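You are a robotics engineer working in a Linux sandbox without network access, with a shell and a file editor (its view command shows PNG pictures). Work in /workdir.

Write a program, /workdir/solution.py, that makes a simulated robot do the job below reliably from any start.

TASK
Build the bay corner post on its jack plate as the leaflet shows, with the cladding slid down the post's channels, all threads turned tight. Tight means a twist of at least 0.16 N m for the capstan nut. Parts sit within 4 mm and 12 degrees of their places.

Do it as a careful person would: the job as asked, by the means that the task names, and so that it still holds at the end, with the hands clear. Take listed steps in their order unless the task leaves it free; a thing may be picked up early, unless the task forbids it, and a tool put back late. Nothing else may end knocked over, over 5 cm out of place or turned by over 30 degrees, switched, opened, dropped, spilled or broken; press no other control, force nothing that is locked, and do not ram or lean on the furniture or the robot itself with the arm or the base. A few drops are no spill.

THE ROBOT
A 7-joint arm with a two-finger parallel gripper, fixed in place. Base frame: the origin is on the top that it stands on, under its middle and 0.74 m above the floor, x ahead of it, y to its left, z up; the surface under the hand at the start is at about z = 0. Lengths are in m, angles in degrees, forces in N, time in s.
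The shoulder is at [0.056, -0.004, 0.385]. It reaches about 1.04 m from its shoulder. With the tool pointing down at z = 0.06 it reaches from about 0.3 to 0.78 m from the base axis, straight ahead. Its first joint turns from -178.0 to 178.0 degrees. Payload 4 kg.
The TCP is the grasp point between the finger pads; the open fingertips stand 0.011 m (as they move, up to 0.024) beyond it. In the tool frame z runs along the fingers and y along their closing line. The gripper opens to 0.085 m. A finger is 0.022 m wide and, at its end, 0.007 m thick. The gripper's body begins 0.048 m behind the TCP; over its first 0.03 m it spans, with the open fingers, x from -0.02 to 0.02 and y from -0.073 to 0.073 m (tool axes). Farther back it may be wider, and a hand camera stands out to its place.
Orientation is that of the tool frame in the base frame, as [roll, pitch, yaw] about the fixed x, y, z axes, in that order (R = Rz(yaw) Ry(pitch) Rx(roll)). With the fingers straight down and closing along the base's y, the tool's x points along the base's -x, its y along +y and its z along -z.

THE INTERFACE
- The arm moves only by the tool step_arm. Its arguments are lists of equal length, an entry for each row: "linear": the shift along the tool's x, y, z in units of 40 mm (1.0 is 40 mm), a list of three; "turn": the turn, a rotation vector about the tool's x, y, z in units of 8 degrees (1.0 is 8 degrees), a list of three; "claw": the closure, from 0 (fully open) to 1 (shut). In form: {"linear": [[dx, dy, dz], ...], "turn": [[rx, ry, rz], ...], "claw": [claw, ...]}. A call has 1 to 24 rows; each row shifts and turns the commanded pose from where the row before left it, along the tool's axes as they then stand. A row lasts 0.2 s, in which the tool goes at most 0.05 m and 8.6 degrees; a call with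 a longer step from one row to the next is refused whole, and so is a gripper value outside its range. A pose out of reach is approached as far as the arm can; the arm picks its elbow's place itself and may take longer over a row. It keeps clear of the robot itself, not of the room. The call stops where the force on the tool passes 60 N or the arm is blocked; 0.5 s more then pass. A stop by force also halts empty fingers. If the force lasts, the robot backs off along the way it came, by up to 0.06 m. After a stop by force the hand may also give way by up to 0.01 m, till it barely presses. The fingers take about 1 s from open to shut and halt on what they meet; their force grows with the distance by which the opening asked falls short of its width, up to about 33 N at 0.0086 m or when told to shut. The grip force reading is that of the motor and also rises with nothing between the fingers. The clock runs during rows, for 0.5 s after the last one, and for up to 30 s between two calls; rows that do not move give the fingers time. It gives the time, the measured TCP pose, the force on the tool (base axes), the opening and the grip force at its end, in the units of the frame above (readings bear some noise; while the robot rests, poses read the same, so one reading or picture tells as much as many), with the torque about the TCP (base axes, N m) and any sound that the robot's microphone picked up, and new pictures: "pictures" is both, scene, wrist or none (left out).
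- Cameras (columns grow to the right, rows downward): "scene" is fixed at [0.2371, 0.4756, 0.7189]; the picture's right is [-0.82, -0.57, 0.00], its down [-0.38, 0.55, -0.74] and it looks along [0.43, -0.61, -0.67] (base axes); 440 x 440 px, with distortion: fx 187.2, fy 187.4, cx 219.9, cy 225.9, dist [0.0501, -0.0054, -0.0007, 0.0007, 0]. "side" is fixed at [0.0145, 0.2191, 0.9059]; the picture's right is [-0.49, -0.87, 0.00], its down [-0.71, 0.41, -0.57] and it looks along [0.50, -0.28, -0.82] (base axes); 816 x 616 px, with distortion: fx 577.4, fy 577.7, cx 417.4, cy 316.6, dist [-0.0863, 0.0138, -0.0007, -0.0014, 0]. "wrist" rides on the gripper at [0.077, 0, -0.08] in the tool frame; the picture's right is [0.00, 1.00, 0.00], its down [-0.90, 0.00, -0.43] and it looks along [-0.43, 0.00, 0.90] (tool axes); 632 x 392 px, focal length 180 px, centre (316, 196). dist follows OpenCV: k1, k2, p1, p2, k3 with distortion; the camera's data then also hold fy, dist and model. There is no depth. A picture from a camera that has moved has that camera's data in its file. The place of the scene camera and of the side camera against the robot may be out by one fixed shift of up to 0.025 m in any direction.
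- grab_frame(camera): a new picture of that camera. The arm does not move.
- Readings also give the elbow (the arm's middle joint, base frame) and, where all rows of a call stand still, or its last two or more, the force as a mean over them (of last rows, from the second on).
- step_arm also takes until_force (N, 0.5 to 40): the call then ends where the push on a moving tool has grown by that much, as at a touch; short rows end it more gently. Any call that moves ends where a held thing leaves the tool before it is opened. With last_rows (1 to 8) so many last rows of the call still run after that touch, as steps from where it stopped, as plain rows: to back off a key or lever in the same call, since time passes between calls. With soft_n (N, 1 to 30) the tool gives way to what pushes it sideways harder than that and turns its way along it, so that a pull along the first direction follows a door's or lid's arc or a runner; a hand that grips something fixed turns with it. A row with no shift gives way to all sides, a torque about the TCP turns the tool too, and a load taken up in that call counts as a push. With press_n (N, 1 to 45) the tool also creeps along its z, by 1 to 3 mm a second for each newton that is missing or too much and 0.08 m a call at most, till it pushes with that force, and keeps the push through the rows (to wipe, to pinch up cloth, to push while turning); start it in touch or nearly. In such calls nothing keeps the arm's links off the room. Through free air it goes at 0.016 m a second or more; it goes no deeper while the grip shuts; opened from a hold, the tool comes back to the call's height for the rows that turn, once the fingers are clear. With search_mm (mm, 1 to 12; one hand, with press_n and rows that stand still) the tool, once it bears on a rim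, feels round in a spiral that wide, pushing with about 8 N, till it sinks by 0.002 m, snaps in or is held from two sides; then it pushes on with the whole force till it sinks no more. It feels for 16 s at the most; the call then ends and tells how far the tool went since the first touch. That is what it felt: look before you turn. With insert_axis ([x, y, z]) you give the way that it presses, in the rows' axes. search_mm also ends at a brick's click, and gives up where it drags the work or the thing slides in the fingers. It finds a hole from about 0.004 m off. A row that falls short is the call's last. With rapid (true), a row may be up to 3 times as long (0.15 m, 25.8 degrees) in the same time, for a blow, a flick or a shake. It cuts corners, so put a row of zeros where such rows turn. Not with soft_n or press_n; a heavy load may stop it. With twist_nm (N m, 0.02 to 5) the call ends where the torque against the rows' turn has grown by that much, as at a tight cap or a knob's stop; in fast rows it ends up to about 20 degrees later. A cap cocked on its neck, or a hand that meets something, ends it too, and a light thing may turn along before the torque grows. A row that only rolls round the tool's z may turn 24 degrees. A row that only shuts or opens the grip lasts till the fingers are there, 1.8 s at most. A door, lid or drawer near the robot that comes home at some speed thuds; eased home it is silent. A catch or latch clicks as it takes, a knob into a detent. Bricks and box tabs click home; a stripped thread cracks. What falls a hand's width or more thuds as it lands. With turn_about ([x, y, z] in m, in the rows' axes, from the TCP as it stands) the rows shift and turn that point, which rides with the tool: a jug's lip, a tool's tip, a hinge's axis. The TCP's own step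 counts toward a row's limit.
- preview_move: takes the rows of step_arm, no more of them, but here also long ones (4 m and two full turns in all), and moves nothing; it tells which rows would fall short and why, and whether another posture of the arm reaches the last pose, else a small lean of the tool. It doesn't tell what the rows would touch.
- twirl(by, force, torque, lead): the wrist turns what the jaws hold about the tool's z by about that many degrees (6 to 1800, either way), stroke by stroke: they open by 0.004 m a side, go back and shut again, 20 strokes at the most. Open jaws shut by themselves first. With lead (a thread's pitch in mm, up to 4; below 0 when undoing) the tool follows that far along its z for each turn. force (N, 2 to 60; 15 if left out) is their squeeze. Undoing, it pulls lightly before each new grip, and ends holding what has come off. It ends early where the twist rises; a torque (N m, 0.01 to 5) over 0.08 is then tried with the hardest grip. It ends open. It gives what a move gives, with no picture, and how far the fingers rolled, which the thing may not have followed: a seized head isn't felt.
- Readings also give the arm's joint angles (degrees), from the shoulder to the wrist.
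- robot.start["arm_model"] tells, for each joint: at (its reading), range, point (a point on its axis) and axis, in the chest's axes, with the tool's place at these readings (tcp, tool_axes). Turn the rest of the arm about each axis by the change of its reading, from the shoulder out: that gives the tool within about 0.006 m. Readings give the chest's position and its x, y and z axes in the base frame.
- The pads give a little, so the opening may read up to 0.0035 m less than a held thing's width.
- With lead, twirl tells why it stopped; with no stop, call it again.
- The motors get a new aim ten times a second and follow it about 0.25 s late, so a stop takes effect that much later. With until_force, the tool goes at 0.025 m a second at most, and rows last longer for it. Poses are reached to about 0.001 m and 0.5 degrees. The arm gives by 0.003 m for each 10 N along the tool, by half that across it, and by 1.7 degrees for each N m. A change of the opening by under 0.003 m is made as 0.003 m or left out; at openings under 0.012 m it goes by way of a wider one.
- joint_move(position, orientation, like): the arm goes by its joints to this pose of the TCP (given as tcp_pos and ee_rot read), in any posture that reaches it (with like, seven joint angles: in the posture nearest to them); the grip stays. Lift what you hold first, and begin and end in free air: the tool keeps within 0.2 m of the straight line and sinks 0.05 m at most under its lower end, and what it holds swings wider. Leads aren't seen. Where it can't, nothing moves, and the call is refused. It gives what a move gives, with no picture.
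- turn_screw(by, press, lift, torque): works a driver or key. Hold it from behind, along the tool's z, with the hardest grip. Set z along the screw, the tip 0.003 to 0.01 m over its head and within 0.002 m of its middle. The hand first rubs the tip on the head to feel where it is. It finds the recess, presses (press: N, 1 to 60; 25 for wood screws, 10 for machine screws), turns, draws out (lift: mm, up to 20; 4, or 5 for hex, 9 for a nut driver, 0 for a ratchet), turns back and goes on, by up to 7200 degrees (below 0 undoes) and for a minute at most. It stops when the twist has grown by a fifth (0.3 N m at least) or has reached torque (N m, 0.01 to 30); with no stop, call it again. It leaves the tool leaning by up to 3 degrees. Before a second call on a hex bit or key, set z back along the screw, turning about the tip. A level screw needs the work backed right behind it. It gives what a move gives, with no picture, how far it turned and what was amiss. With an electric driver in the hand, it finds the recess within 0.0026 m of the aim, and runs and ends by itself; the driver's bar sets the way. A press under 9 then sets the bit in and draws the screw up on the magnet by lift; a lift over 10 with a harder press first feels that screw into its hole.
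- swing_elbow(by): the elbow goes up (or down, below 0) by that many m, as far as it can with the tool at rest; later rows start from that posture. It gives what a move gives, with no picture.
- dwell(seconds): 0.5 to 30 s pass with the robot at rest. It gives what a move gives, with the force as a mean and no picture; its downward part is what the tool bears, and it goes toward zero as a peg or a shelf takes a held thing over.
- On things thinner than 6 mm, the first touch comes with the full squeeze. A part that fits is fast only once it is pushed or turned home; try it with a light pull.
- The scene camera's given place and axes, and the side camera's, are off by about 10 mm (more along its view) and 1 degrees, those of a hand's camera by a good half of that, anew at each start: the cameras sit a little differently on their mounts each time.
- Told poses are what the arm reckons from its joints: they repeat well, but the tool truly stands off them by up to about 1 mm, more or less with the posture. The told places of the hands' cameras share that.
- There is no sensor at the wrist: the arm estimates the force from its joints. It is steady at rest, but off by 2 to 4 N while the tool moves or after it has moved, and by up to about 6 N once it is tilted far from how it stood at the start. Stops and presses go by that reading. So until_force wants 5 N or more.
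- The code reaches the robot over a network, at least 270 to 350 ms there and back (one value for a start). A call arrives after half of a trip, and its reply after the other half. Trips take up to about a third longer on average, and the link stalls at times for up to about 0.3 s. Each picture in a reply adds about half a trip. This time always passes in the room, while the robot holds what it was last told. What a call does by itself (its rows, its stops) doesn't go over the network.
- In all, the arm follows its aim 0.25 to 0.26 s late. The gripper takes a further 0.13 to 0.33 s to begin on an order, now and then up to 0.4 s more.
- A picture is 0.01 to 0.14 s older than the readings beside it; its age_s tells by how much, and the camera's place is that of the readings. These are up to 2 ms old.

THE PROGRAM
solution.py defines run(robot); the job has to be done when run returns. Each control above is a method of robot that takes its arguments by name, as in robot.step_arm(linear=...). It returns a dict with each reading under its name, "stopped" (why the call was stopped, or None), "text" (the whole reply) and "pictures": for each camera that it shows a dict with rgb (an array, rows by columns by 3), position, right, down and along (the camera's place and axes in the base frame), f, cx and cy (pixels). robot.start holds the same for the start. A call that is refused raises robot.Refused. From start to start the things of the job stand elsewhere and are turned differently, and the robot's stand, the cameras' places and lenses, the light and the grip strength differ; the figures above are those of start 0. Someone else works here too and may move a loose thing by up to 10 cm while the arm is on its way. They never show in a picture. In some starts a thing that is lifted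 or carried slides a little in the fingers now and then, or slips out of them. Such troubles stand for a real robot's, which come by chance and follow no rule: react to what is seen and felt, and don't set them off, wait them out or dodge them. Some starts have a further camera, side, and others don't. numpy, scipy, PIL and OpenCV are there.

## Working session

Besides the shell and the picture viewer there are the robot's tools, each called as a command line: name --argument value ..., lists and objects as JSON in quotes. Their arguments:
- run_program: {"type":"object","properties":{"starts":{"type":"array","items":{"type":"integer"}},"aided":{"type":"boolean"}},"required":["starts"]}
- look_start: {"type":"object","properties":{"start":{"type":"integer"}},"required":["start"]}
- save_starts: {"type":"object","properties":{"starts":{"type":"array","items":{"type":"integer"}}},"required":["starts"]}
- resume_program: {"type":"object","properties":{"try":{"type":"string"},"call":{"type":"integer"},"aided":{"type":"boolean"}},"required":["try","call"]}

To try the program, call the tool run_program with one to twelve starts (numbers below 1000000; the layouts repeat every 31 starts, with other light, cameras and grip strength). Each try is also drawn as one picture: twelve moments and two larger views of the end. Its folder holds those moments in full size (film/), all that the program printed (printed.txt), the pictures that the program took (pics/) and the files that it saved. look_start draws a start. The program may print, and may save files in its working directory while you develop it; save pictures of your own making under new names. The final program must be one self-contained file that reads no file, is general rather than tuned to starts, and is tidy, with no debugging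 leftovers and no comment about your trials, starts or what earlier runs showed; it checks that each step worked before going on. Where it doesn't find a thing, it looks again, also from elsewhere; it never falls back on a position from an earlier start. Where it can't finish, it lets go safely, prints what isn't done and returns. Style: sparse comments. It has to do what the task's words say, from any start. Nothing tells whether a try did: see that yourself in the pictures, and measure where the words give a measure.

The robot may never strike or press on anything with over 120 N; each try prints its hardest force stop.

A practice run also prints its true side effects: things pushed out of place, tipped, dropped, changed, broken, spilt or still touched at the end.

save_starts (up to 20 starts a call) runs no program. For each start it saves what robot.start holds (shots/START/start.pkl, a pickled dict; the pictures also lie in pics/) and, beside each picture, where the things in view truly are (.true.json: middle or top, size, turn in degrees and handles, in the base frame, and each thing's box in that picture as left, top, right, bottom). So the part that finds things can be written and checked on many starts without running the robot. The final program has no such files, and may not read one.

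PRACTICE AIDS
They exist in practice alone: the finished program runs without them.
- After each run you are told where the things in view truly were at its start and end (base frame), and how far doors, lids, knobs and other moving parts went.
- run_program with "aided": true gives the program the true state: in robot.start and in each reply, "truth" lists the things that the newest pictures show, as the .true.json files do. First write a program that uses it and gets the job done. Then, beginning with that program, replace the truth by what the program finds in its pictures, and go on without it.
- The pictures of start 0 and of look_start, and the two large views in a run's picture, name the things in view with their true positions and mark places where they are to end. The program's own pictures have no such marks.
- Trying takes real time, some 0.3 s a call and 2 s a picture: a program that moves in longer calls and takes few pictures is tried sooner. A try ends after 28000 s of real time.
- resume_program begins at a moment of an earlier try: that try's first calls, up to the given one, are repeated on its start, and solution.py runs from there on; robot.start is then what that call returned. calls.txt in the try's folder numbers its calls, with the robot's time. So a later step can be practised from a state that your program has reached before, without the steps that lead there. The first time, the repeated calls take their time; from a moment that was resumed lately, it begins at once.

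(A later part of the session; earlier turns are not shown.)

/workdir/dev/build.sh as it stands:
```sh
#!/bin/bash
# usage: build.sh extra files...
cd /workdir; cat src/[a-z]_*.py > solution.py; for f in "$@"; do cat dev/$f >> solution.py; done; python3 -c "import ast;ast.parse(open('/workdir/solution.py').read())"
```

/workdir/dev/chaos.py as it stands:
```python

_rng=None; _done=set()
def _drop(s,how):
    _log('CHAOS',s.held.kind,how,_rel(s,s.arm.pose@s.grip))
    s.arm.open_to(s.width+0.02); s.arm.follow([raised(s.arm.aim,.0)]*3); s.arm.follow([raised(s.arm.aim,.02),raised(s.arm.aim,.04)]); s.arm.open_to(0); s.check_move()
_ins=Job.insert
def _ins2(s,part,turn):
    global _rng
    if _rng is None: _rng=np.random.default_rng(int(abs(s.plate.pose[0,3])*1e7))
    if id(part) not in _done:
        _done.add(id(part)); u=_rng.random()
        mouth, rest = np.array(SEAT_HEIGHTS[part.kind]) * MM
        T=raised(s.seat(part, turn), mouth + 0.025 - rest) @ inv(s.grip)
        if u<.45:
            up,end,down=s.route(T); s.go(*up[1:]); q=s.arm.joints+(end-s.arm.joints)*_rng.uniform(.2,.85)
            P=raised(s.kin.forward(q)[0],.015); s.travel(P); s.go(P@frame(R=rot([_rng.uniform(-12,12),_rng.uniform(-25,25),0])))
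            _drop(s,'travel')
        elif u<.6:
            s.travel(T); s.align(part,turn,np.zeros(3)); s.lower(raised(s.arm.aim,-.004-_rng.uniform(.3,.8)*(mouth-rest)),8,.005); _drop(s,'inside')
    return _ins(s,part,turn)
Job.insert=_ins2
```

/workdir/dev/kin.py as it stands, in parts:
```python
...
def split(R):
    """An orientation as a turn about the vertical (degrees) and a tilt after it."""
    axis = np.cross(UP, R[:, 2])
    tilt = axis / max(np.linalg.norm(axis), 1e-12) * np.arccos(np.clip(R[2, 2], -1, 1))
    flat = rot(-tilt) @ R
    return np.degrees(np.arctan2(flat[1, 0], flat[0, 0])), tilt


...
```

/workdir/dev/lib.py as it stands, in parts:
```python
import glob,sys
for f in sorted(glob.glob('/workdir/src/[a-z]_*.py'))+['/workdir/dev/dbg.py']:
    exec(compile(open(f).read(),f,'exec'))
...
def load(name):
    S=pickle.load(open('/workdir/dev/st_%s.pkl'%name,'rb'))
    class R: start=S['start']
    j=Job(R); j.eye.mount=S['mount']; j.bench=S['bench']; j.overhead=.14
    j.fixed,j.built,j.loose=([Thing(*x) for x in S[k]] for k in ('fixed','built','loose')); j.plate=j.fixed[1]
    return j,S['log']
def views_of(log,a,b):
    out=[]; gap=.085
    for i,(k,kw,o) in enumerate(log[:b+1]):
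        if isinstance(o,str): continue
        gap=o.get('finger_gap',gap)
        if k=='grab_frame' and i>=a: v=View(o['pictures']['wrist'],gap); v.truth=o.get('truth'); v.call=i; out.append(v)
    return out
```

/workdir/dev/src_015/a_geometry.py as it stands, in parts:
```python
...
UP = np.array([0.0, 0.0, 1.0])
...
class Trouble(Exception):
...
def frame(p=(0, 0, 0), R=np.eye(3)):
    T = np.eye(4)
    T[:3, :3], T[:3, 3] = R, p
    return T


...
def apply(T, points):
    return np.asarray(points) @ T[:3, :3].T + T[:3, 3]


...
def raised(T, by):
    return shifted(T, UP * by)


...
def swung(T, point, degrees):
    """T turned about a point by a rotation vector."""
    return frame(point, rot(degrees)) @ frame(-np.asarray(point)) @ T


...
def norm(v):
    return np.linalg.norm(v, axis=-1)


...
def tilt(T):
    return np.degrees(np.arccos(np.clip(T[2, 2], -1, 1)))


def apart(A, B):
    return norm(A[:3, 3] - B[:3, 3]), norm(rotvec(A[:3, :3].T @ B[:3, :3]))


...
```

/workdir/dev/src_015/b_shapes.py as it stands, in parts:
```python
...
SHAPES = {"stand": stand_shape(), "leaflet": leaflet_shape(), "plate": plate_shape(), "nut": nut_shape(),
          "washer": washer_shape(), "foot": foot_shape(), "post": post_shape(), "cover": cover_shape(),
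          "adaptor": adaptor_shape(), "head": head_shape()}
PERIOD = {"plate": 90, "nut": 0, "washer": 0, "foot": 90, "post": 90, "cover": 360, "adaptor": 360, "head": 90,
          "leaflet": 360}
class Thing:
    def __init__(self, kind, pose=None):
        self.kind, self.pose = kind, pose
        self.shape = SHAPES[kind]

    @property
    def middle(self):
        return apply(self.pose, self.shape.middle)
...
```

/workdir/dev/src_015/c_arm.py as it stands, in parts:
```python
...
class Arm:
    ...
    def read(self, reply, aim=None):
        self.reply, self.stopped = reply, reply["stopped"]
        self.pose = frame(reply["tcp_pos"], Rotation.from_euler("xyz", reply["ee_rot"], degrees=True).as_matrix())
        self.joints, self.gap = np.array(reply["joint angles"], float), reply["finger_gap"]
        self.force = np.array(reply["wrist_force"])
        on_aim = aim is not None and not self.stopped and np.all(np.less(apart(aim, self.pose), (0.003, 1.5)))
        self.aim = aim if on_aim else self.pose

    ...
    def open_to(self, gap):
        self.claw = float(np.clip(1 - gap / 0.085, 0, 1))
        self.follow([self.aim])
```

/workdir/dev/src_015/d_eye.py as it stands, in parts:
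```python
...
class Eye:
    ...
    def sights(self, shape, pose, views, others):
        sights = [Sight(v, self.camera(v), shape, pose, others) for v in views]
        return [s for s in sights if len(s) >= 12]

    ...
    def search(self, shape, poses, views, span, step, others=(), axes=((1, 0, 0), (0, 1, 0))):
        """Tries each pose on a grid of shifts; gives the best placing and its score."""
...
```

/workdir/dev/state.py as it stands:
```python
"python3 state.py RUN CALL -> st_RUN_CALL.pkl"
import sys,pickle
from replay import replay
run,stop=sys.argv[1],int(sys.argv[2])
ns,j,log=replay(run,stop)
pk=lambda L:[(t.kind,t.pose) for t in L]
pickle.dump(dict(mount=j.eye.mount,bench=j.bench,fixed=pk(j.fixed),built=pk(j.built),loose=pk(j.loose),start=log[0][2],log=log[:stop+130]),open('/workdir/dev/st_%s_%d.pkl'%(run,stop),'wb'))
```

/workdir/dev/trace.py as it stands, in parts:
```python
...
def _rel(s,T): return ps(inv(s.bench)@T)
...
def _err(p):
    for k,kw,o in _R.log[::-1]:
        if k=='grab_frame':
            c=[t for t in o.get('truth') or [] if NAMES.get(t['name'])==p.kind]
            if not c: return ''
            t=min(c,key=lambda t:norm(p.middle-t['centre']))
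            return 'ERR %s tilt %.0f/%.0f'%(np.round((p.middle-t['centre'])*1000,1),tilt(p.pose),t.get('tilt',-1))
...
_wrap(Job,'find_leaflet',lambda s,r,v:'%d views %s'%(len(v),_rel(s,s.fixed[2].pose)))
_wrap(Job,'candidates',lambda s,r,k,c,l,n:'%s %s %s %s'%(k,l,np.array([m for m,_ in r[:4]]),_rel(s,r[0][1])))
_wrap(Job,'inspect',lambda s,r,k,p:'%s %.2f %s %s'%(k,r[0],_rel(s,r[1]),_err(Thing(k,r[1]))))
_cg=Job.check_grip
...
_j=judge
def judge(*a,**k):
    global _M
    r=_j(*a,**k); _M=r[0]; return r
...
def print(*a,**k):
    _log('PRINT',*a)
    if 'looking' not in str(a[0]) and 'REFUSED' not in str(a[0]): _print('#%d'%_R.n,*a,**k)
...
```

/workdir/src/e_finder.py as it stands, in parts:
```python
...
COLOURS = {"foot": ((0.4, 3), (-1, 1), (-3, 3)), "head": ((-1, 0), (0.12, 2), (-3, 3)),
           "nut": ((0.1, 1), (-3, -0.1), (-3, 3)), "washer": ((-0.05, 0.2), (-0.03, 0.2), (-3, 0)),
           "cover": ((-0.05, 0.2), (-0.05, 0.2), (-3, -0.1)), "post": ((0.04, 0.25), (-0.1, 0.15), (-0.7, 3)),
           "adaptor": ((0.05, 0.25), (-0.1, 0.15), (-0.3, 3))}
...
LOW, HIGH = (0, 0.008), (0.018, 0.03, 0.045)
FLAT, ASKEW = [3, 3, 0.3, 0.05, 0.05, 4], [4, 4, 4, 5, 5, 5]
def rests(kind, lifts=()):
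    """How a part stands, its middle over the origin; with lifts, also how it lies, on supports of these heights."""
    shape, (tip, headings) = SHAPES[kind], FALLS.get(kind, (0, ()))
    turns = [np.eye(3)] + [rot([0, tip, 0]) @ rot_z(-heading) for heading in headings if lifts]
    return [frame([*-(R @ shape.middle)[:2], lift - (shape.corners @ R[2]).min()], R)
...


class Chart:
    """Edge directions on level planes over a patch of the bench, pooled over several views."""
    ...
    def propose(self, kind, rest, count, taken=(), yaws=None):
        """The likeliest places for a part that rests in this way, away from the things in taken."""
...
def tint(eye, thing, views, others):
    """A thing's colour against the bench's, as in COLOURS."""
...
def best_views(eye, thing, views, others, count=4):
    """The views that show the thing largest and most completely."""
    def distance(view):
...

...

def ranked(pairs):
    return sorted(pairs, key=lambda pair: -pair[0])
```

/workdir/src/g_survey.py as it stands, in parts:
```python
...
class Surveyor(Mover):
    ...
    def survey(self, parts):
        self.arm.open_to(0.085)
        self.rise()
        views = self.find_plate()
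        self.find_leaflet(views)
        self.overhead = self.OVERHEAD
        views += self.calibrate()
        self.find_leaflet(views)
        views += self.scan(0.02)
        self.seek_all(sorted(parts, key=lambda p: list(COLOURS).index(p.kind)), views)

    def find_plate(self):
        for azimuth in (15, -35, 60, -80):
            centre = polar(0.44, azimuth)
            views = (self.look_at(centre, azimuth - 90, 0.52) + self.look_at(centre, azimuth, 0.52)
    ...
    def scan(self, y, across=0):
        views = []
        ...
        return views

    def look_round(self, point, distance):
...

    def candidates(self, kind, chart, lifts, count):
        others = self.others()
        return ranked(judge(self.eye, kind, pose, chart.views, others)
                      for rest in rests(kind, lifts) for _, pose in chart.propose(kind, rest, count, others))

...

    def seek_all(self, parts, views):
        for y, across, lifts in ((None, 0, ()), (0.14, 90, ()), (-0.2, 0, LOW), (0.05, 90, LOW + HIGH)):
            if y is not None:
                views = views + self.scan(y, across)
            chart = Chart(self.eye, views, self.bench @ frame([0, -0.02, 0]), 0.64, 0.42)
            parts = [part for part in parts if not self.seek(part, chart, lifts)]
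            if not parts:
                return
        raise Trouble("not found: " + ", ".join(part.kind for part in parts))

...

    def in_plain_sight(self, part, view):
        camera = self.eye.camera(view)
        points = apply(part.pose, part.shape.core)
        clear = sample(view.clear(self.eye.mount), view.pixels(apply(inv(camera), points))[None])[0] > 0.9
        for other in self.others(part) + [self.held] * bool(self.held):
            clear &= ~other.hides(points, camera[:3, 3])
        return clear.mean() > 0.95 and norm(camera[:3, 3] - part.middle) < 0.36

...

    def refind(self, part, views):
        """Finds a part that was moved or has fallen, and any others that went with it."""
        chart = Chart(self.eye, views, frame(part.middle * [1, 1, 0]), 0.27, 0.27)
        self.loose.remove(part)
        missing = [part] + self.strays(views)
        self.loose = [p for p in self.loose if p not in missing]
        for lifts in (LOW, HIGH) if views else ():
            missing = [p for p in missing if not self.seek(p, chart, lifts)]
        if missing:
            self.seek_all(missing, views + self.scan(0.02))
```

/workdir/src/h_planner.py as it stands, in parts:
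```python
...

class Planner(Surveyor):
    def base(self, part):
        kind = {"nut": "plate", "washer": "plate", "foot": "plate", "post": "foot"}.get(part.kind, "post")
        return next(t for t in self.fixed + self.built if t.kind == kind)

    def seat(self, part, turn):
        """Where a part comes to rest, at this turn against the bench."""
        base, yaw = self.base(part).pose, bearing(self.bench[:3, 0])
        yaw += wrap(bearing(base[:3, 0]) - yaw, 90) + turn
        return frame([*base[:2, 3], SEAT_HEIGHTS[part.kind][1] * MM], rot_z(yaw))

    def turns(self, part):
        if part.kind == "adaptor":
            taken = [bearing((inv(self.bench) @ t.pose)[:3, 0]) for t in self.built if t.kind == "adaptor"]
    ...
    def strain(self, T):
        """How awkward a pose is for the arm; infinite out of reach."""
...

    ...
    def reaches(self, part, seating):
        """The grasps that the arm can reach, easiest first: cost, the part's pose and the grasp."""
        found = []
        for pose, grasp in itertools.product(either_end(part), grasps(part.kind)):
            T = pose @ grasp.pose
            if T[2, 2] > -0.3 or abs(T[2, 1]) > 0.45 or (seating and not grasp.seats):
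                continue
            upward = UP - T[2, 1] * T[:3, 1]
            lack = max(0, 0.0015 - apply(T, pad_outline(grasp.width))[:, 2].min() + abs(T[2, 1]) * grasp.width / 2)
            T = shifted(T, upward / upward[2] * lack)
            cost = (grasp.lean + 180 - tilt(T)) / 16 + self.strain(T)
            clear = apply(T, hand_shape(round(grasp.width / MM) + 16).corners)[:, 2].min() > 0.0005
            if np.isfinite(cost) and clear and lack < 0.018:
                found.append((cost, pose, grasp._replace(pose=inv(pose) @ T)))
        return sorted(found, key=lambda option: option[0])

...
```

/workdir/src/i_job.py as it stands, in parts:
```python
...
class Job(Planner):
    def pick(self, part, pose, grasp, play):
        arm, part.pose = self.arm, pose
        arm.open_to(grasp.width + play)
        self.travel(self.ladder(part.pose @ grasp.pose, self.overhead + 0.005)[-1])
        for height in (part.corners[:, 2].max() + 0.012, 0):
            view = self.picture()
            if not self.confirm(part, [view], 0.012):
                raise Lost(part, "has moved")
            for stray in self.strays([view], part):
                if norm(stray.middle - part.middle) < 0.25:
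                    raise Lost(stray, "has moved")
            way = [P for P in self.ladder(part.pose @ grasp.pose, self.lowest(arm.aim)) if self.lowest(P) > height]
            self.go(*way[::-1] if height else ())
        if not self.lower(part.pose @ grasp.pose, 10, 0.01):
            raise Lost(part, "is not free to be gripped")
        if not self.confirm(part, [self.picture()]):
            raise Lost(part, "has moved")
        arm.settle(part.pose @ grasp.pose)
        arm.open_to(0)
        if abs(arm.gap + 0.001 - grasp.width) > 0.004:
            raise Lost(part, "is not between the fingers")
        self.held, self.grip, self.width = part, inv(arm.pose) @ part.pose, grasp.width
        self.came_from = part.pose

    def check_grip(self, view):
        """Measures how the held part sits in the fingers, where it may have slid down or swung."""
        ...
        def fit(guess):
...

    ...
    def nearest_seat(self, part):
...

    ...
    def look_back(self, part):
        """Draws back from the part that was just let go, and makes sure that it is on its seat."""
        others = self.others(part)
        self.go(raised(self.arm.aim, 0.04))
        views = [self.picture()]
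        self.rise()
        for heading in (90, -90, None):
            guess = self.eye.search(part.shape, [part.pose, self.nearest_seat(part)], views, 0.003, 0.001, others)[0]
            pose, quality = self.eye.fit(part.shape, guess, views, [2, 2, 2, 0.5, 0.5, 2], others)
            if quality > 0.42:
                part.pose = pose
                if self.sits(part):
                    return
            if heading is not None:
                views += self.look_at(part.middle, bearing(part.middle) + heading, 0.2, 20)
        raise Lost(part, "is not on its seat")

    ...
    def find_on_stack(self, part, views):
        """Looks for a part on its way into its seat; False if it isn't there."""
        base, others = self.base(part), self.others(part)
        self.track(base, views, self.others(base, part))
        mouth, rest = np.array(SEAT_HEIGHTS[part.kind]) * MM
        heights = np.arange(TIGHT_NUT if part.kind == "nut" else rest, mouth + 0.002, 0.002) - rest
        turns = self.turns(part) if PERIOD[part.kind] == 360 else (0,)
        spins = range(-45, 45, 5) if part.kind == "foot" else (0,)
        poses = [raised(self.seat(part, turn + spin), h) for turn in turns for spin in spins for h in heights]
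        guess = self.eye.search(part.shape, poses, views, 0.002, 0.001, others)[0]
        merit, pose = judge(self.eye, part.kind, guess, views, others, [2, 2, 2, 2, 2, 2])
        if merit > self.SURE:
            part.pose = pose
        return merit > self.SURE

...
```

```bash
cd /workdir; python3 - <<'E'
def sub(f,a,b):
    f='src/'+f; s=open(f).read(); assert s.count(a)==1,(f,a,s.count(a)); open(f,'w').write(s.replace(a,b))
sub('b_shapes.py','''        self.shape = SHAPES[kind]

''','''        self.shape = SHAPES[kind]
        self.brightness = -np.inf

''')
s=open('src/e_finder.py').read()
a=s.index('def judge('); b=s.index('def ranked(')
s=s[:a]+'''def judge(eye, part, pose, views, others, sigma=FLAT, reaches=(2.5, 2, 1.5, 1.2, 1.2)):
    """Fits a part to the views. Gives how well its edges and its colour agree, up to 1, and the pose."""
    thing = Thing(part.kind, pose)
    views = best_views(eye, thing, views, others)
    thing.pose, quality = eye.fit(thing.shape, pose, views, sigma, others, reaches)
    score = eye.search(thing.shape, [thing.pose], views, 0, 1, others)[1]
    colour, (low, high) = tint(eye, thing, views, others), np.transpose(COLOURS[part.kind])
    if tilt(pose) > 60:
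        low[2] = max(low[2], part.brightness - 0.05)  # lit from above, it is no darker than when it stood
    off = np.maximum(0, np.maximum(low - colour, colour - high)) / [0.08, 0.08, 0.3]
    return (quality + score) / 2 * np.exp(-off @ off), thing.pose


def leanings(eye, shape, guess, views, others):
    """The likeliest poses near a guess, for a part that may lean on something."""
    def best(poses, count):
        heights = [(P, lift - apply(P, shape.corners)[:, 2].min()) for P in poses for lift in (0, 0.006, 0.012)]
        found = ranked(eye.search(shape, [raised(P, h)], views, 0.016, 0.002, others)[::-1] for P, h in heights)
        return [pose for _, pose in found[:count]]

    def tipped(pose, axis, angles):
        return [swung(pose, apply(pose, shape.middle), axis * angle) for angle in angles]

    lying, slopes = tilt(guess) > 60, (0, -4, 4, -8, 8, -13, 13, -18, 18, -24, 24)
    axis = guess[:3, 2 if lying else 1]
    rolled = best(tipped(guess, axis, range(0, 360, 6) if lying else slopes), 3)
    return best([P for pose in rolled for P in tipped(pose, np.cross(UP, axis), slopes)], 3)


'''+s[b:]
open('src/e_finder.py','w').write(s)

s=open('src/g_survey.py').read()
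a=s.index('    def candidates('); b=s.index('    def seek_all(')
s=s[:a]+'''    def plausible(self, part, found):
        """Of these finds, best first, those that do not reach into anything else."""
        return ranked(pair for pair in found if all(t.distance(part.shape, pair[1]) > -0.004 for t in self.others()))

    def candidates(self, part, chart, lifts, count):
        others = self.others()
        return ranked(judge(self.eye, part, pose, chart.views, others) for rest in rests(part.kind, lifts)
                      for _, pose in chart.propose(part.kind, rest, count, others))

    def inspect(self, part, guess):
        """The best match for a part near this guess, however it lies, from close views."""
        point = apply(guess, part.shape.middle)
        views, others, found = self.look_round(point, 0.24), self.others(), []
        if views:
            chart = Chart(self.eye, views, frame(point * [1, 1, 0]), 0.11, 0.11)
            found = self.candidates(part, chart, LOW, 2)
            if found[0][0] < 0.7 or not self.plausible(part, found[:1]):
                guesses = [P for _, pose in found[:3] for P in leanings(self.eye, part.shape, pose, views, others)]
                guesses += [pose for _, pose in found[:3] + self.candidates(part, chart, HIGH, 1)[:3]]
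                found += [judge(self.eye, part, P, views, others, ASKEW, (5, 3, 2, 1.5, 1.2, 1.2)) for P in guesses]
        return (self.plausible(part, found) + [(0.0, guess)])[0]

    def seek(self, part, chart, lifts):
        """Looks for a part on the chart, and makes sure of doubtful finds from close by."""
        best, tried = (self.LIKELY, None), []
        for merit, pose in self.candidates(part, chart, lifts, 2 if lifts else 6):
            point = apply(pose, part.shape.middle)
            if merit < self.FAINT or len(tried) == 2 or best[0] > self.SURE + 0.1 * bool(lifts):
                break
            if all(norm(point - p) > 0.05 for p in tried):
                tried.append(point)
                best = ranked([best, self.inspect(part, pose) if lifts or merit < self.SURE else (merit, pose)])[0]
        if best[1] is not None:
            part.pose = best[1]
            self.loose.append(part)
        return best[1] is not None

'''+s[b:]
a=s.index('    def seek_all('); b=s.index('    def in_plain_sight(')
s=s[:a]+'''    def seek_all(self, parts, views, lifts=()):
        for y, across, lifts in ((0.02, 0, lifts), (0.14, 90, lifts), (-0.2, 0, LOW), (0.05, 90, HIGH)):
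            views += self.scan(y, across)
            chart = Chart(self.eye, views, self.bench @ frame([0, -0.02, 0]), 0.64, 0.42)
            parts = [part for part in parts if not self.seek(part, chart, lifts)]
            if not parts:
                return
        raise Trouble("not found: " + ", ".join(part.kind for part in parts))

    def confirm(self, part, views, span=0.006):
        """Updates a part's place from the views; False if they show that it isn't there."""
        others, turns = self.others(part), (0, -4, 4) if PERIOD[part.kind] else (0,)
        views = best_views(self.eye, part, views, others)
        if sum(map(len, self.eye.sights(part.shape, part.pose, views, others))) < 30:
            return True
        poses = [swung(part.pose, part.middle, UP * turn) for turn in turns]
        pose = self.eye.search(part.shape, poses, views, span, 0.001, others)[0]
        merit, pose = judge(self.eye, part, pose, views, others)
        if merit > 0.3:
            part.pose = pose
        return merit > 0.3

'''+s[b:]
a=s.index('    def refind(')
s=s[:a]+'''    def refind(self, part, views):
        """Finds a part that was moved or has fallen, and any others that went with it."""
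        self.loose.remove(part)
        strays, missing = self.strays(views), []
        self.loose = [p for p in self.loose if p not in strays]
        for lost in sorted([part] + strays, key=lambda p: -p.brightness):
            near = views if lost is part else self.look_round(lost.middle, 0.33)
            chart = Chart(self.eye, near, frame(lost.middle * [1, 1, 0]), 0.27, 0.27)
            if not (near and (self.seek(lost, chart, LOW) or self.seek(lost, chart, HIGH))):
                missing.append(lost)
        if missing:
            self.seek_all(missing, views, LOW)
'''
open('src/g_survey.py','w').write(s)
sub('g_survey.py','''        views += self.scan(0.02)
        self.seek_all(sorted(parts, key=lambda p: list(COLOURS).index(p.kind)), views)
''','''        self.seek_all(sorted(parts, key=lambda p: list(COLOURS).index(p.kind)), views)
        for part in parts:
            others = self.others(part)
            part.brightness = tint(self.eye, part, best_views(self.eye, part, views, others), others)[2]
''')
sub('i_job.py','judge(self.eye, part.kind, guess','judge(self.eye, part, guess')
sub('i_job.py','''        arm.open_to(grasp.width + play)
''','''        self.missed.append(pose @ grasp.pose)
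        arm.open_to(grasp.width + play)
''')
sub('i_job.py','''        self.came_from = part.pose
''','''        self.came_from = part.pose
        self.missed.pop()
''')
sub('h_planner.py','''class Planner(Surveyor):
''','''class Planner(Surveyor):
    def __init__(self, robot):
        super().__init__(robot)
        self.missed = []

''')
sub('h_planner.py','''            cost = (grasp.lean + 180 - tilt(T)) / 16 + self.strain(T)
''','''            misses = sum(np.all(np.less(apart(T, before), (0.02, 25))) for before in self.missed)
            cost = (grasp.lean + 180 - tilt(T)) / 16 + self.strain(T) + 3 * misses
''')
f='dev/trace.py'; s=open(f).read()
s=s.replace("'%s %s %s %s'%(k,l,np","'%s %s %s %s'%(k.kind,l,np").replace("%(k,r[0],_rel(s,r[1]),_err(Thing(k,r[1])))","%(k.kind,r[0],_rel(s,r[1]),_err(Thing(k.kind,r[1])))")
open(f,'w').write(s)
f='dev/dbg.py'; s=open(f).read()
s=s.replace("            s.n+=1\n","            s.n+=1\n            if s.n==850: raise Trouble('DEV LIMIT')\n")
open(f,'w').write(s)
E
cd dev; cat > t30.py <<'E'
from lib import *
j,log=load('016_start14_140')
P={t.kind:t for t in j.loose}; P['adaptor'].brightness=.04; P['cover'].brightness=-.4; P['post']=Thing('post'); P['post'].brightness=.35
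j.loose=[t for t in j.loose if t.kind=='head']
for a,b,c in ((165,172,[.738,-.316,0]),(173,180,[.679,-.178,0]),(157,164,[.679,-.178,0])):
  V=views_of(log,a,b); j.look_round=lambda *a:V
  for k in ('adaptor','cover','post'):
    t0=time.time(); m,T=j.inspect(P[k],frame(c)@frame(-SHAPES[k].middle)); print(a,k,round(m,2),apply(T,SHAPES[k].middle)*1000,'%.0fs'%(time.time()-t0))
E
python3 t30.py
```

```text
165 adaptor 0.87 [ 738.2  -316.14   11.65] 7s
165 cover 0.23 [ 680.78 -218.63   67.61] 20s
165 post 0.4 [ 737.43 -317.29   18.6 ] 39s
173 adaptor 0.47 [ 670.29 -182.86   11.19] 29s
173 cover 0.62 [ 678.68 -178.05   35.95] 33s
173 post 0.17 [ 694.76 -186.18   67.52] 28s
157 adaptor 0.42 [ 669.42 -183.08   10.35] 31s
157 cover 0.63 [ 678.74 -178.15   35.98] 30s
157 post 0.19 [ 695.   -185.73   62.41] 25s
```

```bash
cd /workdir/dev; grep -n "inspect adaptor" ../runs/015_start0/dbg.txt | head -3; python3 state.py 015_start0 362; cat > t31.py <<'E'
from lib import *
j,log=load('015_start0_362'); V=views_of(log,10,30)
ch=Chart(j.eye,V,j.bench@frame([0,-.02,0]),.64,.42); B=j.built; j.built=[]; j.loose=[]
for k in ('adaptor','cover','post'):
  for m,P in j.candidates(Thing(k),ch,(),3)[:2]:
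    t=Thing(k,P); print(k,round(m,2),tint(j.eye,t,best_views(j.eye,t,V,[]),[]))
j.built=B; V=views_of(log,354,362); c=apply(j.bench,[.13,-.22,0]); ch=Chart(j.eye,V,frame(c),.11,.11)
for m,P in j.candidates(Thing('adaptor'),ch,LOW,2)[:2]: print(round(m,2),tilt(P),tint(j.eye,Thing('adaptor',P),V,[]))
E
python3 t31.py
```

```text
164:#362 inspect adaptor 0.88 [ 166.39 -222.2   -20.81] tilt [-57.29   0.4 ] yaw -5.90
179:#406 inspect adaptor 0.83 [ 213.58 -259.01  -20.42] tilt [-52.65  22.61] yaw -15.69
194:#450 inspect adaptor 0.82 [ 226.59 -253.92  -20.59] tilt [-50.43  27.2 ] yaw -21.03
adaptor 0.81 [0.1  0.05 0.49]
adaptor 0.7 [ 0.07 -0.01 -0.12]
cover 0.65 [ 0.06  0.1  -0.38]
cover 0.2 [0.   0.   0.01]
post 0.7 [0.09 0.05 0.25]
post 0.11 [0.04 0.03 0.07]
0.81 89.97834338570824 [0.08 0.04 0.53]
0.65 90.00557592037306 [0.08 0.04 0.53]
```

```bash
cd /workdir; python3 - <<'E'
def sub(f,a,b):
    f='src/'+f; s=open(f).read(); assert s.count(a)==1,(f,a,s.count(a)); open(f,'w').write(s.replace(a,b))
sub('b_shapes.py','self.brightness = -np.inf','self.dimmest_lying = -np.inf')
sub('e_finder.py','''max(low[2], part.brightness - 0.05)  # lit from above, it is no darker than when it stood''','''max(low[2], part.dimmest_lying)''')
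sub('g_survey.py','''        for part in parts:
            others = self.others(part)
            part.brightness = tint(self.eye, part, best_views(self.eye, part, views, others), others)[2]
''','''        # Lying rib up, an adaptor has the edges of one leg of the cover; only its lighter colour tells them apart.
        cover = next(part for part in parts if part.kind == "cover")
        others = self.others(cover)
        shade = tint(self.eye, cover, best_views(self.eye, cover, views, others), others)[2]
        for part in parts:
            if part.kind == "adaptor":
                part.dimmest_lying = shade + 0.55
''')
sub('g_survey.py','key=lambda p: -p.brightness)','key=lambda p: p.kind != "adaptor")')
E
dev/build.sh dbg.py trace.py; python3 -c "import solution"; cat runs/016_start*/dbg.txt | grep " grip " | python3 -c "
import sys,re,numpy as np
E={}
for l in sys.stdin:
    a=[np.array(x.split(),float) for x in re.findall(r'\[([^]]*)\]',l)]
    if len(a)<4: continue
    k=l.split()[2]; E.setdefault(k,[]).append(a[3])
    if np.abs(a[3]).max()>2.2 or np.abs(a[1]).max()>2.5: print(re.sub(' +',' ',l.strip()))
for k,v in E.items(): print(k,len(v),np.abs(v).max(0),np.std(v,0).round(1))
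"; cat runs/016_start*/dbg.txt | grep " lower " | grep -v "lower   [68] " | head; cat runs/016_start*/dbg.txt | grep " fit  " | awk '{q=substr($4,2)+0; s=substr($5,2)+0; if(q>0 && (q<.5||s<.5)) print}' | cut -c1-100 | head -20; grep -c turn_stack runs/016_start*/dbg.txt | tr '\n' ' '
```

```text
#78 grip nut [0.23 0.77 0.77 0.77 0.77] d [0.02 0.03 6.04] [ 0.3 1.99 -0. ] ERR [-0.6 0.3 -0.2] tilt 2/3
#121 grip washer [0.57 0.35 0.37 0.36 0.35] d [-0.52 -0. 0.76] [ 0.03 -0.69 -0. ] ERR [-0.3 -0.6 -2.7] tilt 1/1
#115 grip washer [0.6 0.6 0.62 0.6 0.6 ] d [-1.79 -0.48 2.05] [ 0.17 -1.49 0.01] ERR [-1.3 -0.4 -2.4] tilt 2/0
#117 grip washer [0.6 0.6 0.59 0.59 0.58] d [ 0.07 0. -0.08] [-0.01 0.4 0. ] ERR [-1.5 -0.3 -2.8] tilt 0/2
nut 24 [1.5 0.9 0.8] [0.6 0.4 0.3]
washer 14 [1.7 1.2 2.8] [0.5 0.4 0.9]
foot 16 [1.6 1.  1.3] [0.7 0.4 0.6]
post 14 [1.6 1.8 1. ] [0.8 0.6 0.5]
cover 12 [1.4 0.6 1. ] [0.8 0.3 0.5]
adaptor 26 [1.3 1.6 1.4] [0.5 0.6 0.5]
head 12 [1.9 1.  0.9] [0.8 0.6 0.5]
#74 lower   12 t 209 z 57.4 F [-0.8, 0.0, 0.4] gap 42.4 stop stopped in row 2: the force on part z 31.8
#75 lower   16 t 210 z 57.2 F [-0.4, -0.1, 0.8] gap 42.4 stop stopped in row 2: the force on part z 31.6
#76 lower   20 t 212 z 57.0 F [-5.1, 0.5, 18.0] gap 42.4 stop  part z 31.4
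#146 lower   12 t 494 z 147.0 F [0.6, -0.3, 7.0] gap 64.8 stop  part z 44.8
#211 lower   12 t 602 z 149.6 F [-0.5, 1.2, 0.7] gap 54.0 stop  part z 45.2
#218 fit    post q0.53 s0.16 d [ 1.44  0.57 -0.02] [-0.    0.   -0.26]
#218 fit    post q0.53 s0.16 d [ 1.44  0.57 -0.02] [-0.    0.   -0.26]
#127 fit    washer q0.35 s0.65 d [-0.12  0.47  1.05] [-0.07 -0.04 -0.  ]
#129 fit    washer q0.42 s0.76 d [-0.19  0.72  1.22] [0.05 0.09 0.  ]
#131 fit    washer q0.43 s0.80 d [-0.28  0.1  -1.06] [ 0.02 -0.06  0.  ]
#258 fit    post q0.49 s0.20 d [-0.   -0.07  0.02] [ 0.  -0.  -0.1]
#258 fit    post q0.35 s0.23 d [-0.43  0.08  0.01] [ 0.   -0.    0.06]
#98 fit    washer q0.41 s0.58 d [1.71 0.34 1.93] [-0.11  0.02 -0.  ]
#100 fit    washer q0.44 s0.71 d [-0.47 -0.39 -0.87] [0.04 0.14 0.  ]
runs/016_start0/dbg.txt:0 runs/016_start12/dbg.txt:0 runs/016_start13/dbg.txt:0 runs/016_start14/dbg.txt:0 runs/016_start15/dbg.txt:0 runs/016_start17/dbg.txt:0 runs/016_start18/dbg.txt:0 runs/016_start3/dbg.txt:0 
```

```bash
cd /workdir; python3 - <<'E'
def sub(f,a,b):
    f='src/'+f; s=open(f).read(); assert s.count(a)==1,(f,a,s.count(a)); open(f,'w').write(s.replace(a,b))
sub('i_job.py','''            guess = self.eye.search(part.shape, [part.pose, self.nearest_seat(part)], views, 0.003, 0.001, others)[0]
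            pose, quality = self.eye.fit(part.shape, guess, views, [2, 2, 2, 0.5, 0.5, 2], others)
            if quality > 0.42:
''','''            poses = [part.pose, self.nearest_seat(part)]
            guess, score = self.eye.search(part.shape, poses, views, 0.003, 0.001, others)
            pose, quality = self.eye.fit(part.shape, guess, views, [2, 2, 2, 0.5, 0.5, 2], others)
            if (score + quality) / 2 > 0.45:
''')
E
dev/build.sh dbg.py trace.py chaos.py; python3 -c "import solution"
```

```text
(no output)
```

run_program --starts '[19,20,21,22]' --aided true

```text
start 19: the program ran to its end; ended at 1219 s after 406 calls; force stops 0; side effects: bay washer was dropped, not set down; bay adaptor1 was dropped, not set down; bay foot was dropped, not set down; bay adaptor0 was dropped, not set down; picture: runs/017_start19/film.png
truly, at the start (base frame, m): thrust washer middle [0.497, 0.167, 0.004], turned 51.0 degrees; post foot middle [0.18, 0.175, 0.015], turned -45.0 degrees; corner post middle [0.191, 0.504, 0.055], turned 5.0 degrees; frame adaptor middle [0.48, 0.366, 0.055], turned 115.0 degrees; frame adaptor middle [0.633, 0.304, 0.055], turned -160.0 degrees; corner cover middle [0.316, 0.294, 0.055], turned -27.0 degrees; post head middle [0.699, 0.115, 0.02], turned -31.0 degrees; capstan nut middle [0.886, 0.34, 0.009], turned 106.0 degrees; jack plate middle [0.45, 0.26, 0.03], turned 0.0 degrees; leaflet middle [0.527, 0.579, 0.133], turned -13.0 degrees
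truly, at the end (base frame, m): thrust washer middle [0.451, 0.261, 0.036], turned 157.0 degrees; post foot middle [0.45, 0.26, 0.055], turned 0.0 degrees; corner post middle [0.45, 0.26, 0.101], turned -89.0 degrees; frame adaptor middle [0.449, 0.292, 0.101], turned 94.0 degrees; frame adaptor middle [0.473, 0.409, 0.011], turned -84.0 degrees; corner cover middle [0.444, 0.254, 0.101], turned -180.0 degrees; post head middle [0.699, 0.115, 0.02], turned -31.0 degrees; capstan nut middle [0.45, 0.26, 0.023], turned 104.0 degrees; jack plate middle [0.45, 0.26, 0.03], turned -1.0 degrees; leaflet middle [0.527, 0.579, 0.133], turned -13.0 degrees
#404 Stopped: the adaptor cannot be gripped. Not fitted: adaptor, head

start 20: the program ran to its end; ended at 817 s after 302 calls; force stops 0; side effects: none; picture: runs/017_start20/film.png
truly, at the start (base frame, m): thrust washer middle [0.262, 0.188, 0.004], turned -173.0 degrees; post foot middle [0.709, 0.404, 0.015], turned -60.0 degrees; corner post middle [0.604, 0.471, 0.055], turned 56.0 degrees; frame adaptor middle [0.439, 0.198, 0.055], turned -123.0 degrees; frame adaptor middle [0.28, 0.344, 0.055], turned -108.0 degrees; corner cover middle [0.572, 0.175, 0.055], turned 171.0 degrees; post head middle [0.302, -0.131, 0.02], turned -167.0 degrees; capstan nut middle [0.504, 0.112, 0.009], turned 84.0 degrees; leaflet middle [0.796, 0.116, 0.133], turned -132.0 degrees; jack plate middle [0.502, 0.276, 0.03], turned -135.0 degrees
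truly, at the end (base frame, m): thrust washer middle [0.503, 0.276, 0.036], turned -173.0 degrees; post foot middle [0.503, 0.276, 0.055], turned -45.0 degrees; corner post middle [0.503, 0.276, 0.101], turned 45.0 degrees; frame adaptor middle [0.48, 0.253, 0.101], turned -135.0 degrees; frame adaptor middle [0.526, 0.253, 0.101], turned -45.0 degrees; corner cover middle [0.503, 0.283, 0.101], turned 45.0 degrees; post head middle [0.504, 0.276, 0.158], turned -136.0 degrees; capstan nut middle [0.502, 0.276, 0.023], turned 113.0 degrees; jack plate middle [0.502, 0.276, 0.03], turned -136.0 degrees; leaflet middle [0.796, 0.116, 0.133], turned -132.0 degrees
#300 The post is built.

start 21: the program ran to its end; ended at 1369 s after 519 calls; force stops 0; side effects: bay washer was dropped, not set down; bay cover was dropped, not set down; bay foot was dropped, not set down; bay adaptor0 was dropped, not set down; bay nut was dropped, not set down; picture: runs/017_start21/film.png
truly, at the start (base frame, m): thrust washer middle [0.497, -0.054, 0.004], turned -15.0 degrees; post foot middle [0.706, 0.368, 0.015], turned -76.0 degrees; corner post middle [0.707, 0.216, 0.055], turned 47.0 degrees; frame adaptor middle [0.229, -0.203, 0.055], turned -41.0 degrees; frame adaptor middle [0.436, 0.04, 0.055], turned 143.0 degrees; corner cover middle [0.657, 0.061, 0.055], turned 128.0 degrees; post head middle [0.318, -0.049, 0.02], turned -53.0 degrees; capstan nut middle [0.426, -0.148, 0.009], turned -157.0 degrees
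truly, at the end (base frame, m): thrust washer middle [0.574, 0.135, 0.036], turned -36.0 degrees; post foot middle [0.573, 0.135, 0.055], turned -45.0 degrees; corner post middle [0.574, 0.135, 0.101], turned 45.0 degrees; frame adaptor middle [0.597, 0.112, 0.101], turned -45.0 degrees; frame adaptor middle [0.552, 0.112, 0.101], turned -135.0 degrees; corner cover middle [0.573, 0.142, 0.101], turned 135.0 degrees; post head middle [0.574, 0.135, 0.158], turned -45.0 degrees; capstan nut middle [0.573, 0.135, 0.023], turned -76.0 degrees; jack plate middle [0.573, 0.135, 0.03], turned -135.0 degrees; leaflet middle [0.798, -0.146, 0.133], turned -137.0 degrees
#517 The post is built.

start 22: the program ran to its end; ended at 1465 s after 515 calls; force stops 0; side effects: bay adaptor0 was dropped, not set down; bay head was dropped, not set down; bay foot was dropped, not set down; bay washer was dropped, not set down; bay nut was dropped, not set down; picture: runs/017_start22/film.png
truly, at the start (base frame, m): thrust washer middle [0.575, 0.098, 0.004], turned 44.0 degrees; post foot middle [0.347, 0.335, 0.015], turned -58.0 degrees; corner post middle [0.19, 0.422, 0.055], turned 118.0 degrees; frame adaptor middle [0.65, 0.292, 0.055], turned 86.0 degrees; frame adaptor middle [0.543, 0.462, 0.055], turned -79.0 degrees; corner cover middle [0.182, 0.246, 0.055], turned -162.0 degrees; post head middle [0.64, 0.495, 0.02], turned -93.0 degrees; capstan nut middle [0.464, 0.156, 0.009], turned 55.0 degrees; jack plate middle [0.5, 0.31, 0.03], turned 0.0 degrees
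truly, at the end (base frame, m): thrust washer middle [0.501, 0.31, 0.036], turned 94.0 degrees; post foot middle [0.5, 0.31, 0.055], turned -91.0 degrees; corner post middle [0.5, 0.311, 0.101], turned -1.0 degrees; frame adaptor middle [0.501, 0.343, 0.101], turned 88.0 degrees; frame adaptor middle [0.532, 0.31, 0.101], turned -2.0 degrees; corner cover middle [0.495, 0.306, 0.101], turned 178.0 degrees; post head middle [0.501, 0.311, 0.158], turned -91.0 degrees; capstan nut middle [0.5, 0.31, 0.023], turned 124.0 degrees; jack plate middle [0.5, 0.31, 0.03], turned -1.0 degrees; leaflet middle [0.523, 0.658, 0.133], turned 1.0 degrees
#513 The post is built.
```

```bash
cd /workdir; for s in 19 20 21 22; do echo "== $s"; grep -E "CHAOS|PRINT|inspect|find_on_stack|plan_shifting|turn_stack|stand |confirm" runs/017_start$s/dbg.txt | grep -v "slipped" | sed -E 's/ +/ /g; s/tilt \[[^]]*\] yaw [-0-9.]*//' | cut -c1-125; done
```

```text
== 19
#30 plan_shifting nut lean 40 w 44 play 16 goal [ 69.17 -259.72 0. ] 
#49 stand nut
CHAOS washer travel [ 36.52 -54.82 161.91] 
#110 find_on_stack washer False m0.00 [ 36.38 -54.7 201.59]  ERR [-72.1 70.8 201.2] tilt 25/0
#118 inspect washer 0.76 [ 107.97 -124.98 -0.85]  ERR [ 0.9 -0.3 -0.9] tilt 0/0
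CHAOS foot travel [-99.24 2.22 159.86] 
#176 find_on_stack foot False m0.00 [-99.37 1.9 199.33]  ERR [129.8 94.4 198.7] tilt 17/0
#176 confirm cover False m0.06 ERR [ 13.5 -62.8 0.1] tilt 0/0
#187 inspect foot 0.77 [-224.37 -94.57 1.18]  ERR [ 0.6 -0.6 1.2] tilt 0/0
#203 inspect cover 0.73 [-147.25 103.81 -0. ]  ERR [ 1.1 -0.7 0. ] tilt 0/0
#233 inspect foot 0.77 [-139.12 -63.78 1.2 ]  ERR [0.9 0.1 1.2] tilt 0/0
CHAOS adaptor travel [ -6.46 54.56 179.75] 
#333 find_on_stack adaptor False m0.27 [ -6.7 53.85 219.58]  ERR [ -3.1 18.6 215.9] tilt 20/14
#345 inspect adaptor 0.79 [ 5.28 32.73 4.06]  ERR [ 1.1 -0.3 0.2] tilt 14/14
CHAOS adaptor travel [ 98.16 93.88 200.93] 
#394 find_on_stack adaptor False m0.24 [ 98.29 93.23 240.5 ]  ERR [107.2 14.3 182.1] tilt 19/0
#404 inspect adaptor 0.82 [-31.67 138.1 43.54]  ERR [ 0.5 -0.3 0.7] tilt 90/90
#404 plan_shifting adaptor none
PRINT Stopped: the adaptor cannot be gripped. Not fitted: adaptor, head
== 20
CHAOS nut inside [ 1.05 -0.31 47.57] 
#64 find_on_stack nut True m0.66 [-0.15 0.02 28.09]  ERR [-0.4 0.4 1.9] tilt 4/0
#88 confirm washer True m0.49 ERR [-0.2 -0.6 -0.5] tilt 0/0
CHAOS post inside [-0.26 1.15 54.43] 
#174 find_on_stack post True m0.73 [-0.73 0.84 46.43]  ERR [ 0.1 -0.3 0.4] tilt 0/0
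#179 confirm cover False m0.02 ERR [-75.2 -9.8 -0.4] tilt 0/0
PRINT the cover has moved; looking for it
#195 inspect cover 0.73 [-50.36 170.21 -0.04]  ERR [ 0.3 -0.1 -0. ] tilt 0/0
CHAOS head inside [ -0.48 0.72 143.07] 
#300 find_on_stack head True m0.66 [ -1.5 0.83 139.26]  ERR [-0.5 0.3 1.1] tilt 0/0
PRINT The post is built.
== 21
CHAOS nut travel [188.64 88.1 158.75] 
#71 inspect nut 0.70 [205.79 118.52 -0.89]  ERR [-0.5 -0.4 -1. ] tilt 0/0
CHAOS washer travel [127.5 56.07 162.94] 
#134 inspect washer 0.68 [100.67 -52.32 1.55]  ERR [-0.2 -1.2 1.5] tilt 3/180
PRINT the washer is not on its seat; looking for it
#174 find_on_stack washer True m0.77 [-0.75 0.61 32.22]  ERR [-0.6 -1. 0.2] tilt 5/180
#181 confirm washer True m0.40 ERR [ 3.7 -0.8 0.2] tilt 5/180
CHAOS foot travel [-221.61 -44.56 159.53] 
#232 inspect foot 0.80 [-228.91 -39.01 0.3 ]  ERR [-0.7 -1.6 0.3] tilt 0/0
CHAOS post inside [ 0.4 -0.15 57.94] 
#291 find_on_stack post True m0.74 [-1.18 0.78 46.12]  ERR [-0.6 -0.7 0.1] tilt 0/0
CHAOS cover travel [ -7.5 114.89 205.1 ] 
#319 find_on_stack cover False m0.19 [ -8.48 114.8 244.96]  ERR [-111.5 -110.2 263. ] tilt 18/90
#329 inspect cover 0.62 [-107.1 99.45 37.5 ]  ERR [-1.4 -1.6 0.4] tilt 90/90
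#329 plan_shifting cover lean 59 w 10 play 16 goal [ -18.61 -224.34 0. ] 
#349 stand cover
CHAOS adaptor travel [273.09 35.15 200.36] 
#437 inspect adaptor 0.81 [475.75 -17.04 -19.94]  ERR [-0.9 0.7 0.9] tilt 90/90
#437 plan_shifting adaptor lean 59 w 54 play 16 goal [287.42 114.59 0. ] 
PRINT REFUSED joint_move {'position': [0.40118330609507385, -0.1674441234575685, 0.22271337196317026], 'orientation': [179.48
#462 stand adaptor
#498 turn_stack -9.9
#503 turn_stack 9.7
PRINT The post is built.
== 22
CHAOS nut travel [ 2.61 -51.48 160.42] 
#62 find_on_stack nut False m0.00 [ 2.08 -52.31 200.11]  ERR [-90.5 -60.4 199.6] tilt 17/0
#70 inspect nut 0.70 [91.38 8.62 2.17]  ERR [1.4 0.6 2. ] tilt 3/0
#70 plan_shifting nut lean 10 w 44 play 16 goal [ -64.5 -201.47 0. ] 
#77 confirm nut True m0.50 ERR [1.4 0.4 1.3] tilt 3/0
#93 find_on_stack nut False m0.01 [ 52.37 -78.51 143.77]  ERR [-22.5 7.6 143.6] tilt 2/0
#103 inspect nut 0.71 [ 75.44 -86.05 -0.84]  ERR [ 0.5 0.4 -1. ] tilt 0/0
#134 confirm washer False m0.05 ERR [25.7 71.2 -0.4] tilt 0/0
PRINT the washer has moved; looking for it
#153 inspect washer 0.72 [ 49.96 -284.21 -0.3 ]  ERR [ 1.2 -0.8 -0.3] tilt 0/0
CHAOS washer travel [ 37.32 -119.12 159.97] 
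#189 inspect washer 0.70 [ 31.78 -67.49 5.12]  ERR [ 0.8 0.6 -1.2] tilt 25/158
CHAOS foot travel [-94.94 23.15 162.06] 
#243 find_on_stack foot False m0.00 [-94.44 23.05 202.06]  ERR [ 16.9 2.5 196. ] tilt 21/6
#253 inspect foot 0.74 [-103.96 19.74 5.69]  ERR [0.5 0.1 0.6] tilt 6/6
CHAOS cover inside [ 0.12 -1.31 155.52] 
#351 find_on_stack cover True m0.74 [-0.68 1.53 45.02]  ERR [ 0.1 0.4 -1. ] tilt 0/0
CHAOS adaptor travel [ 61.73 33.92 189.56] 
#386 find_on_stack adaptor False m0.16 [ 61.24 34.93 229.66]  ERR [ 7.6 -106.4 236.3] tilt 24/0
#396 inspect adaptor 0.85 [259.94 20.05 -20.7 ]  ERR [1.3 0.2 0.1] tilt 90/90
#396 plan_shifting adaptor lean 59 w 54 play 16 goal [ -58.95 -170.16 0. ] 
#421 stand adaptor
CHAOS head travel [113.16 142.9 174.03] 
#494 inspect head 0.77 [ 67.65 102.96 0.17]  ERR [1.5 0.4 0. ] tilt 0/0
PRINT The post is built.
```

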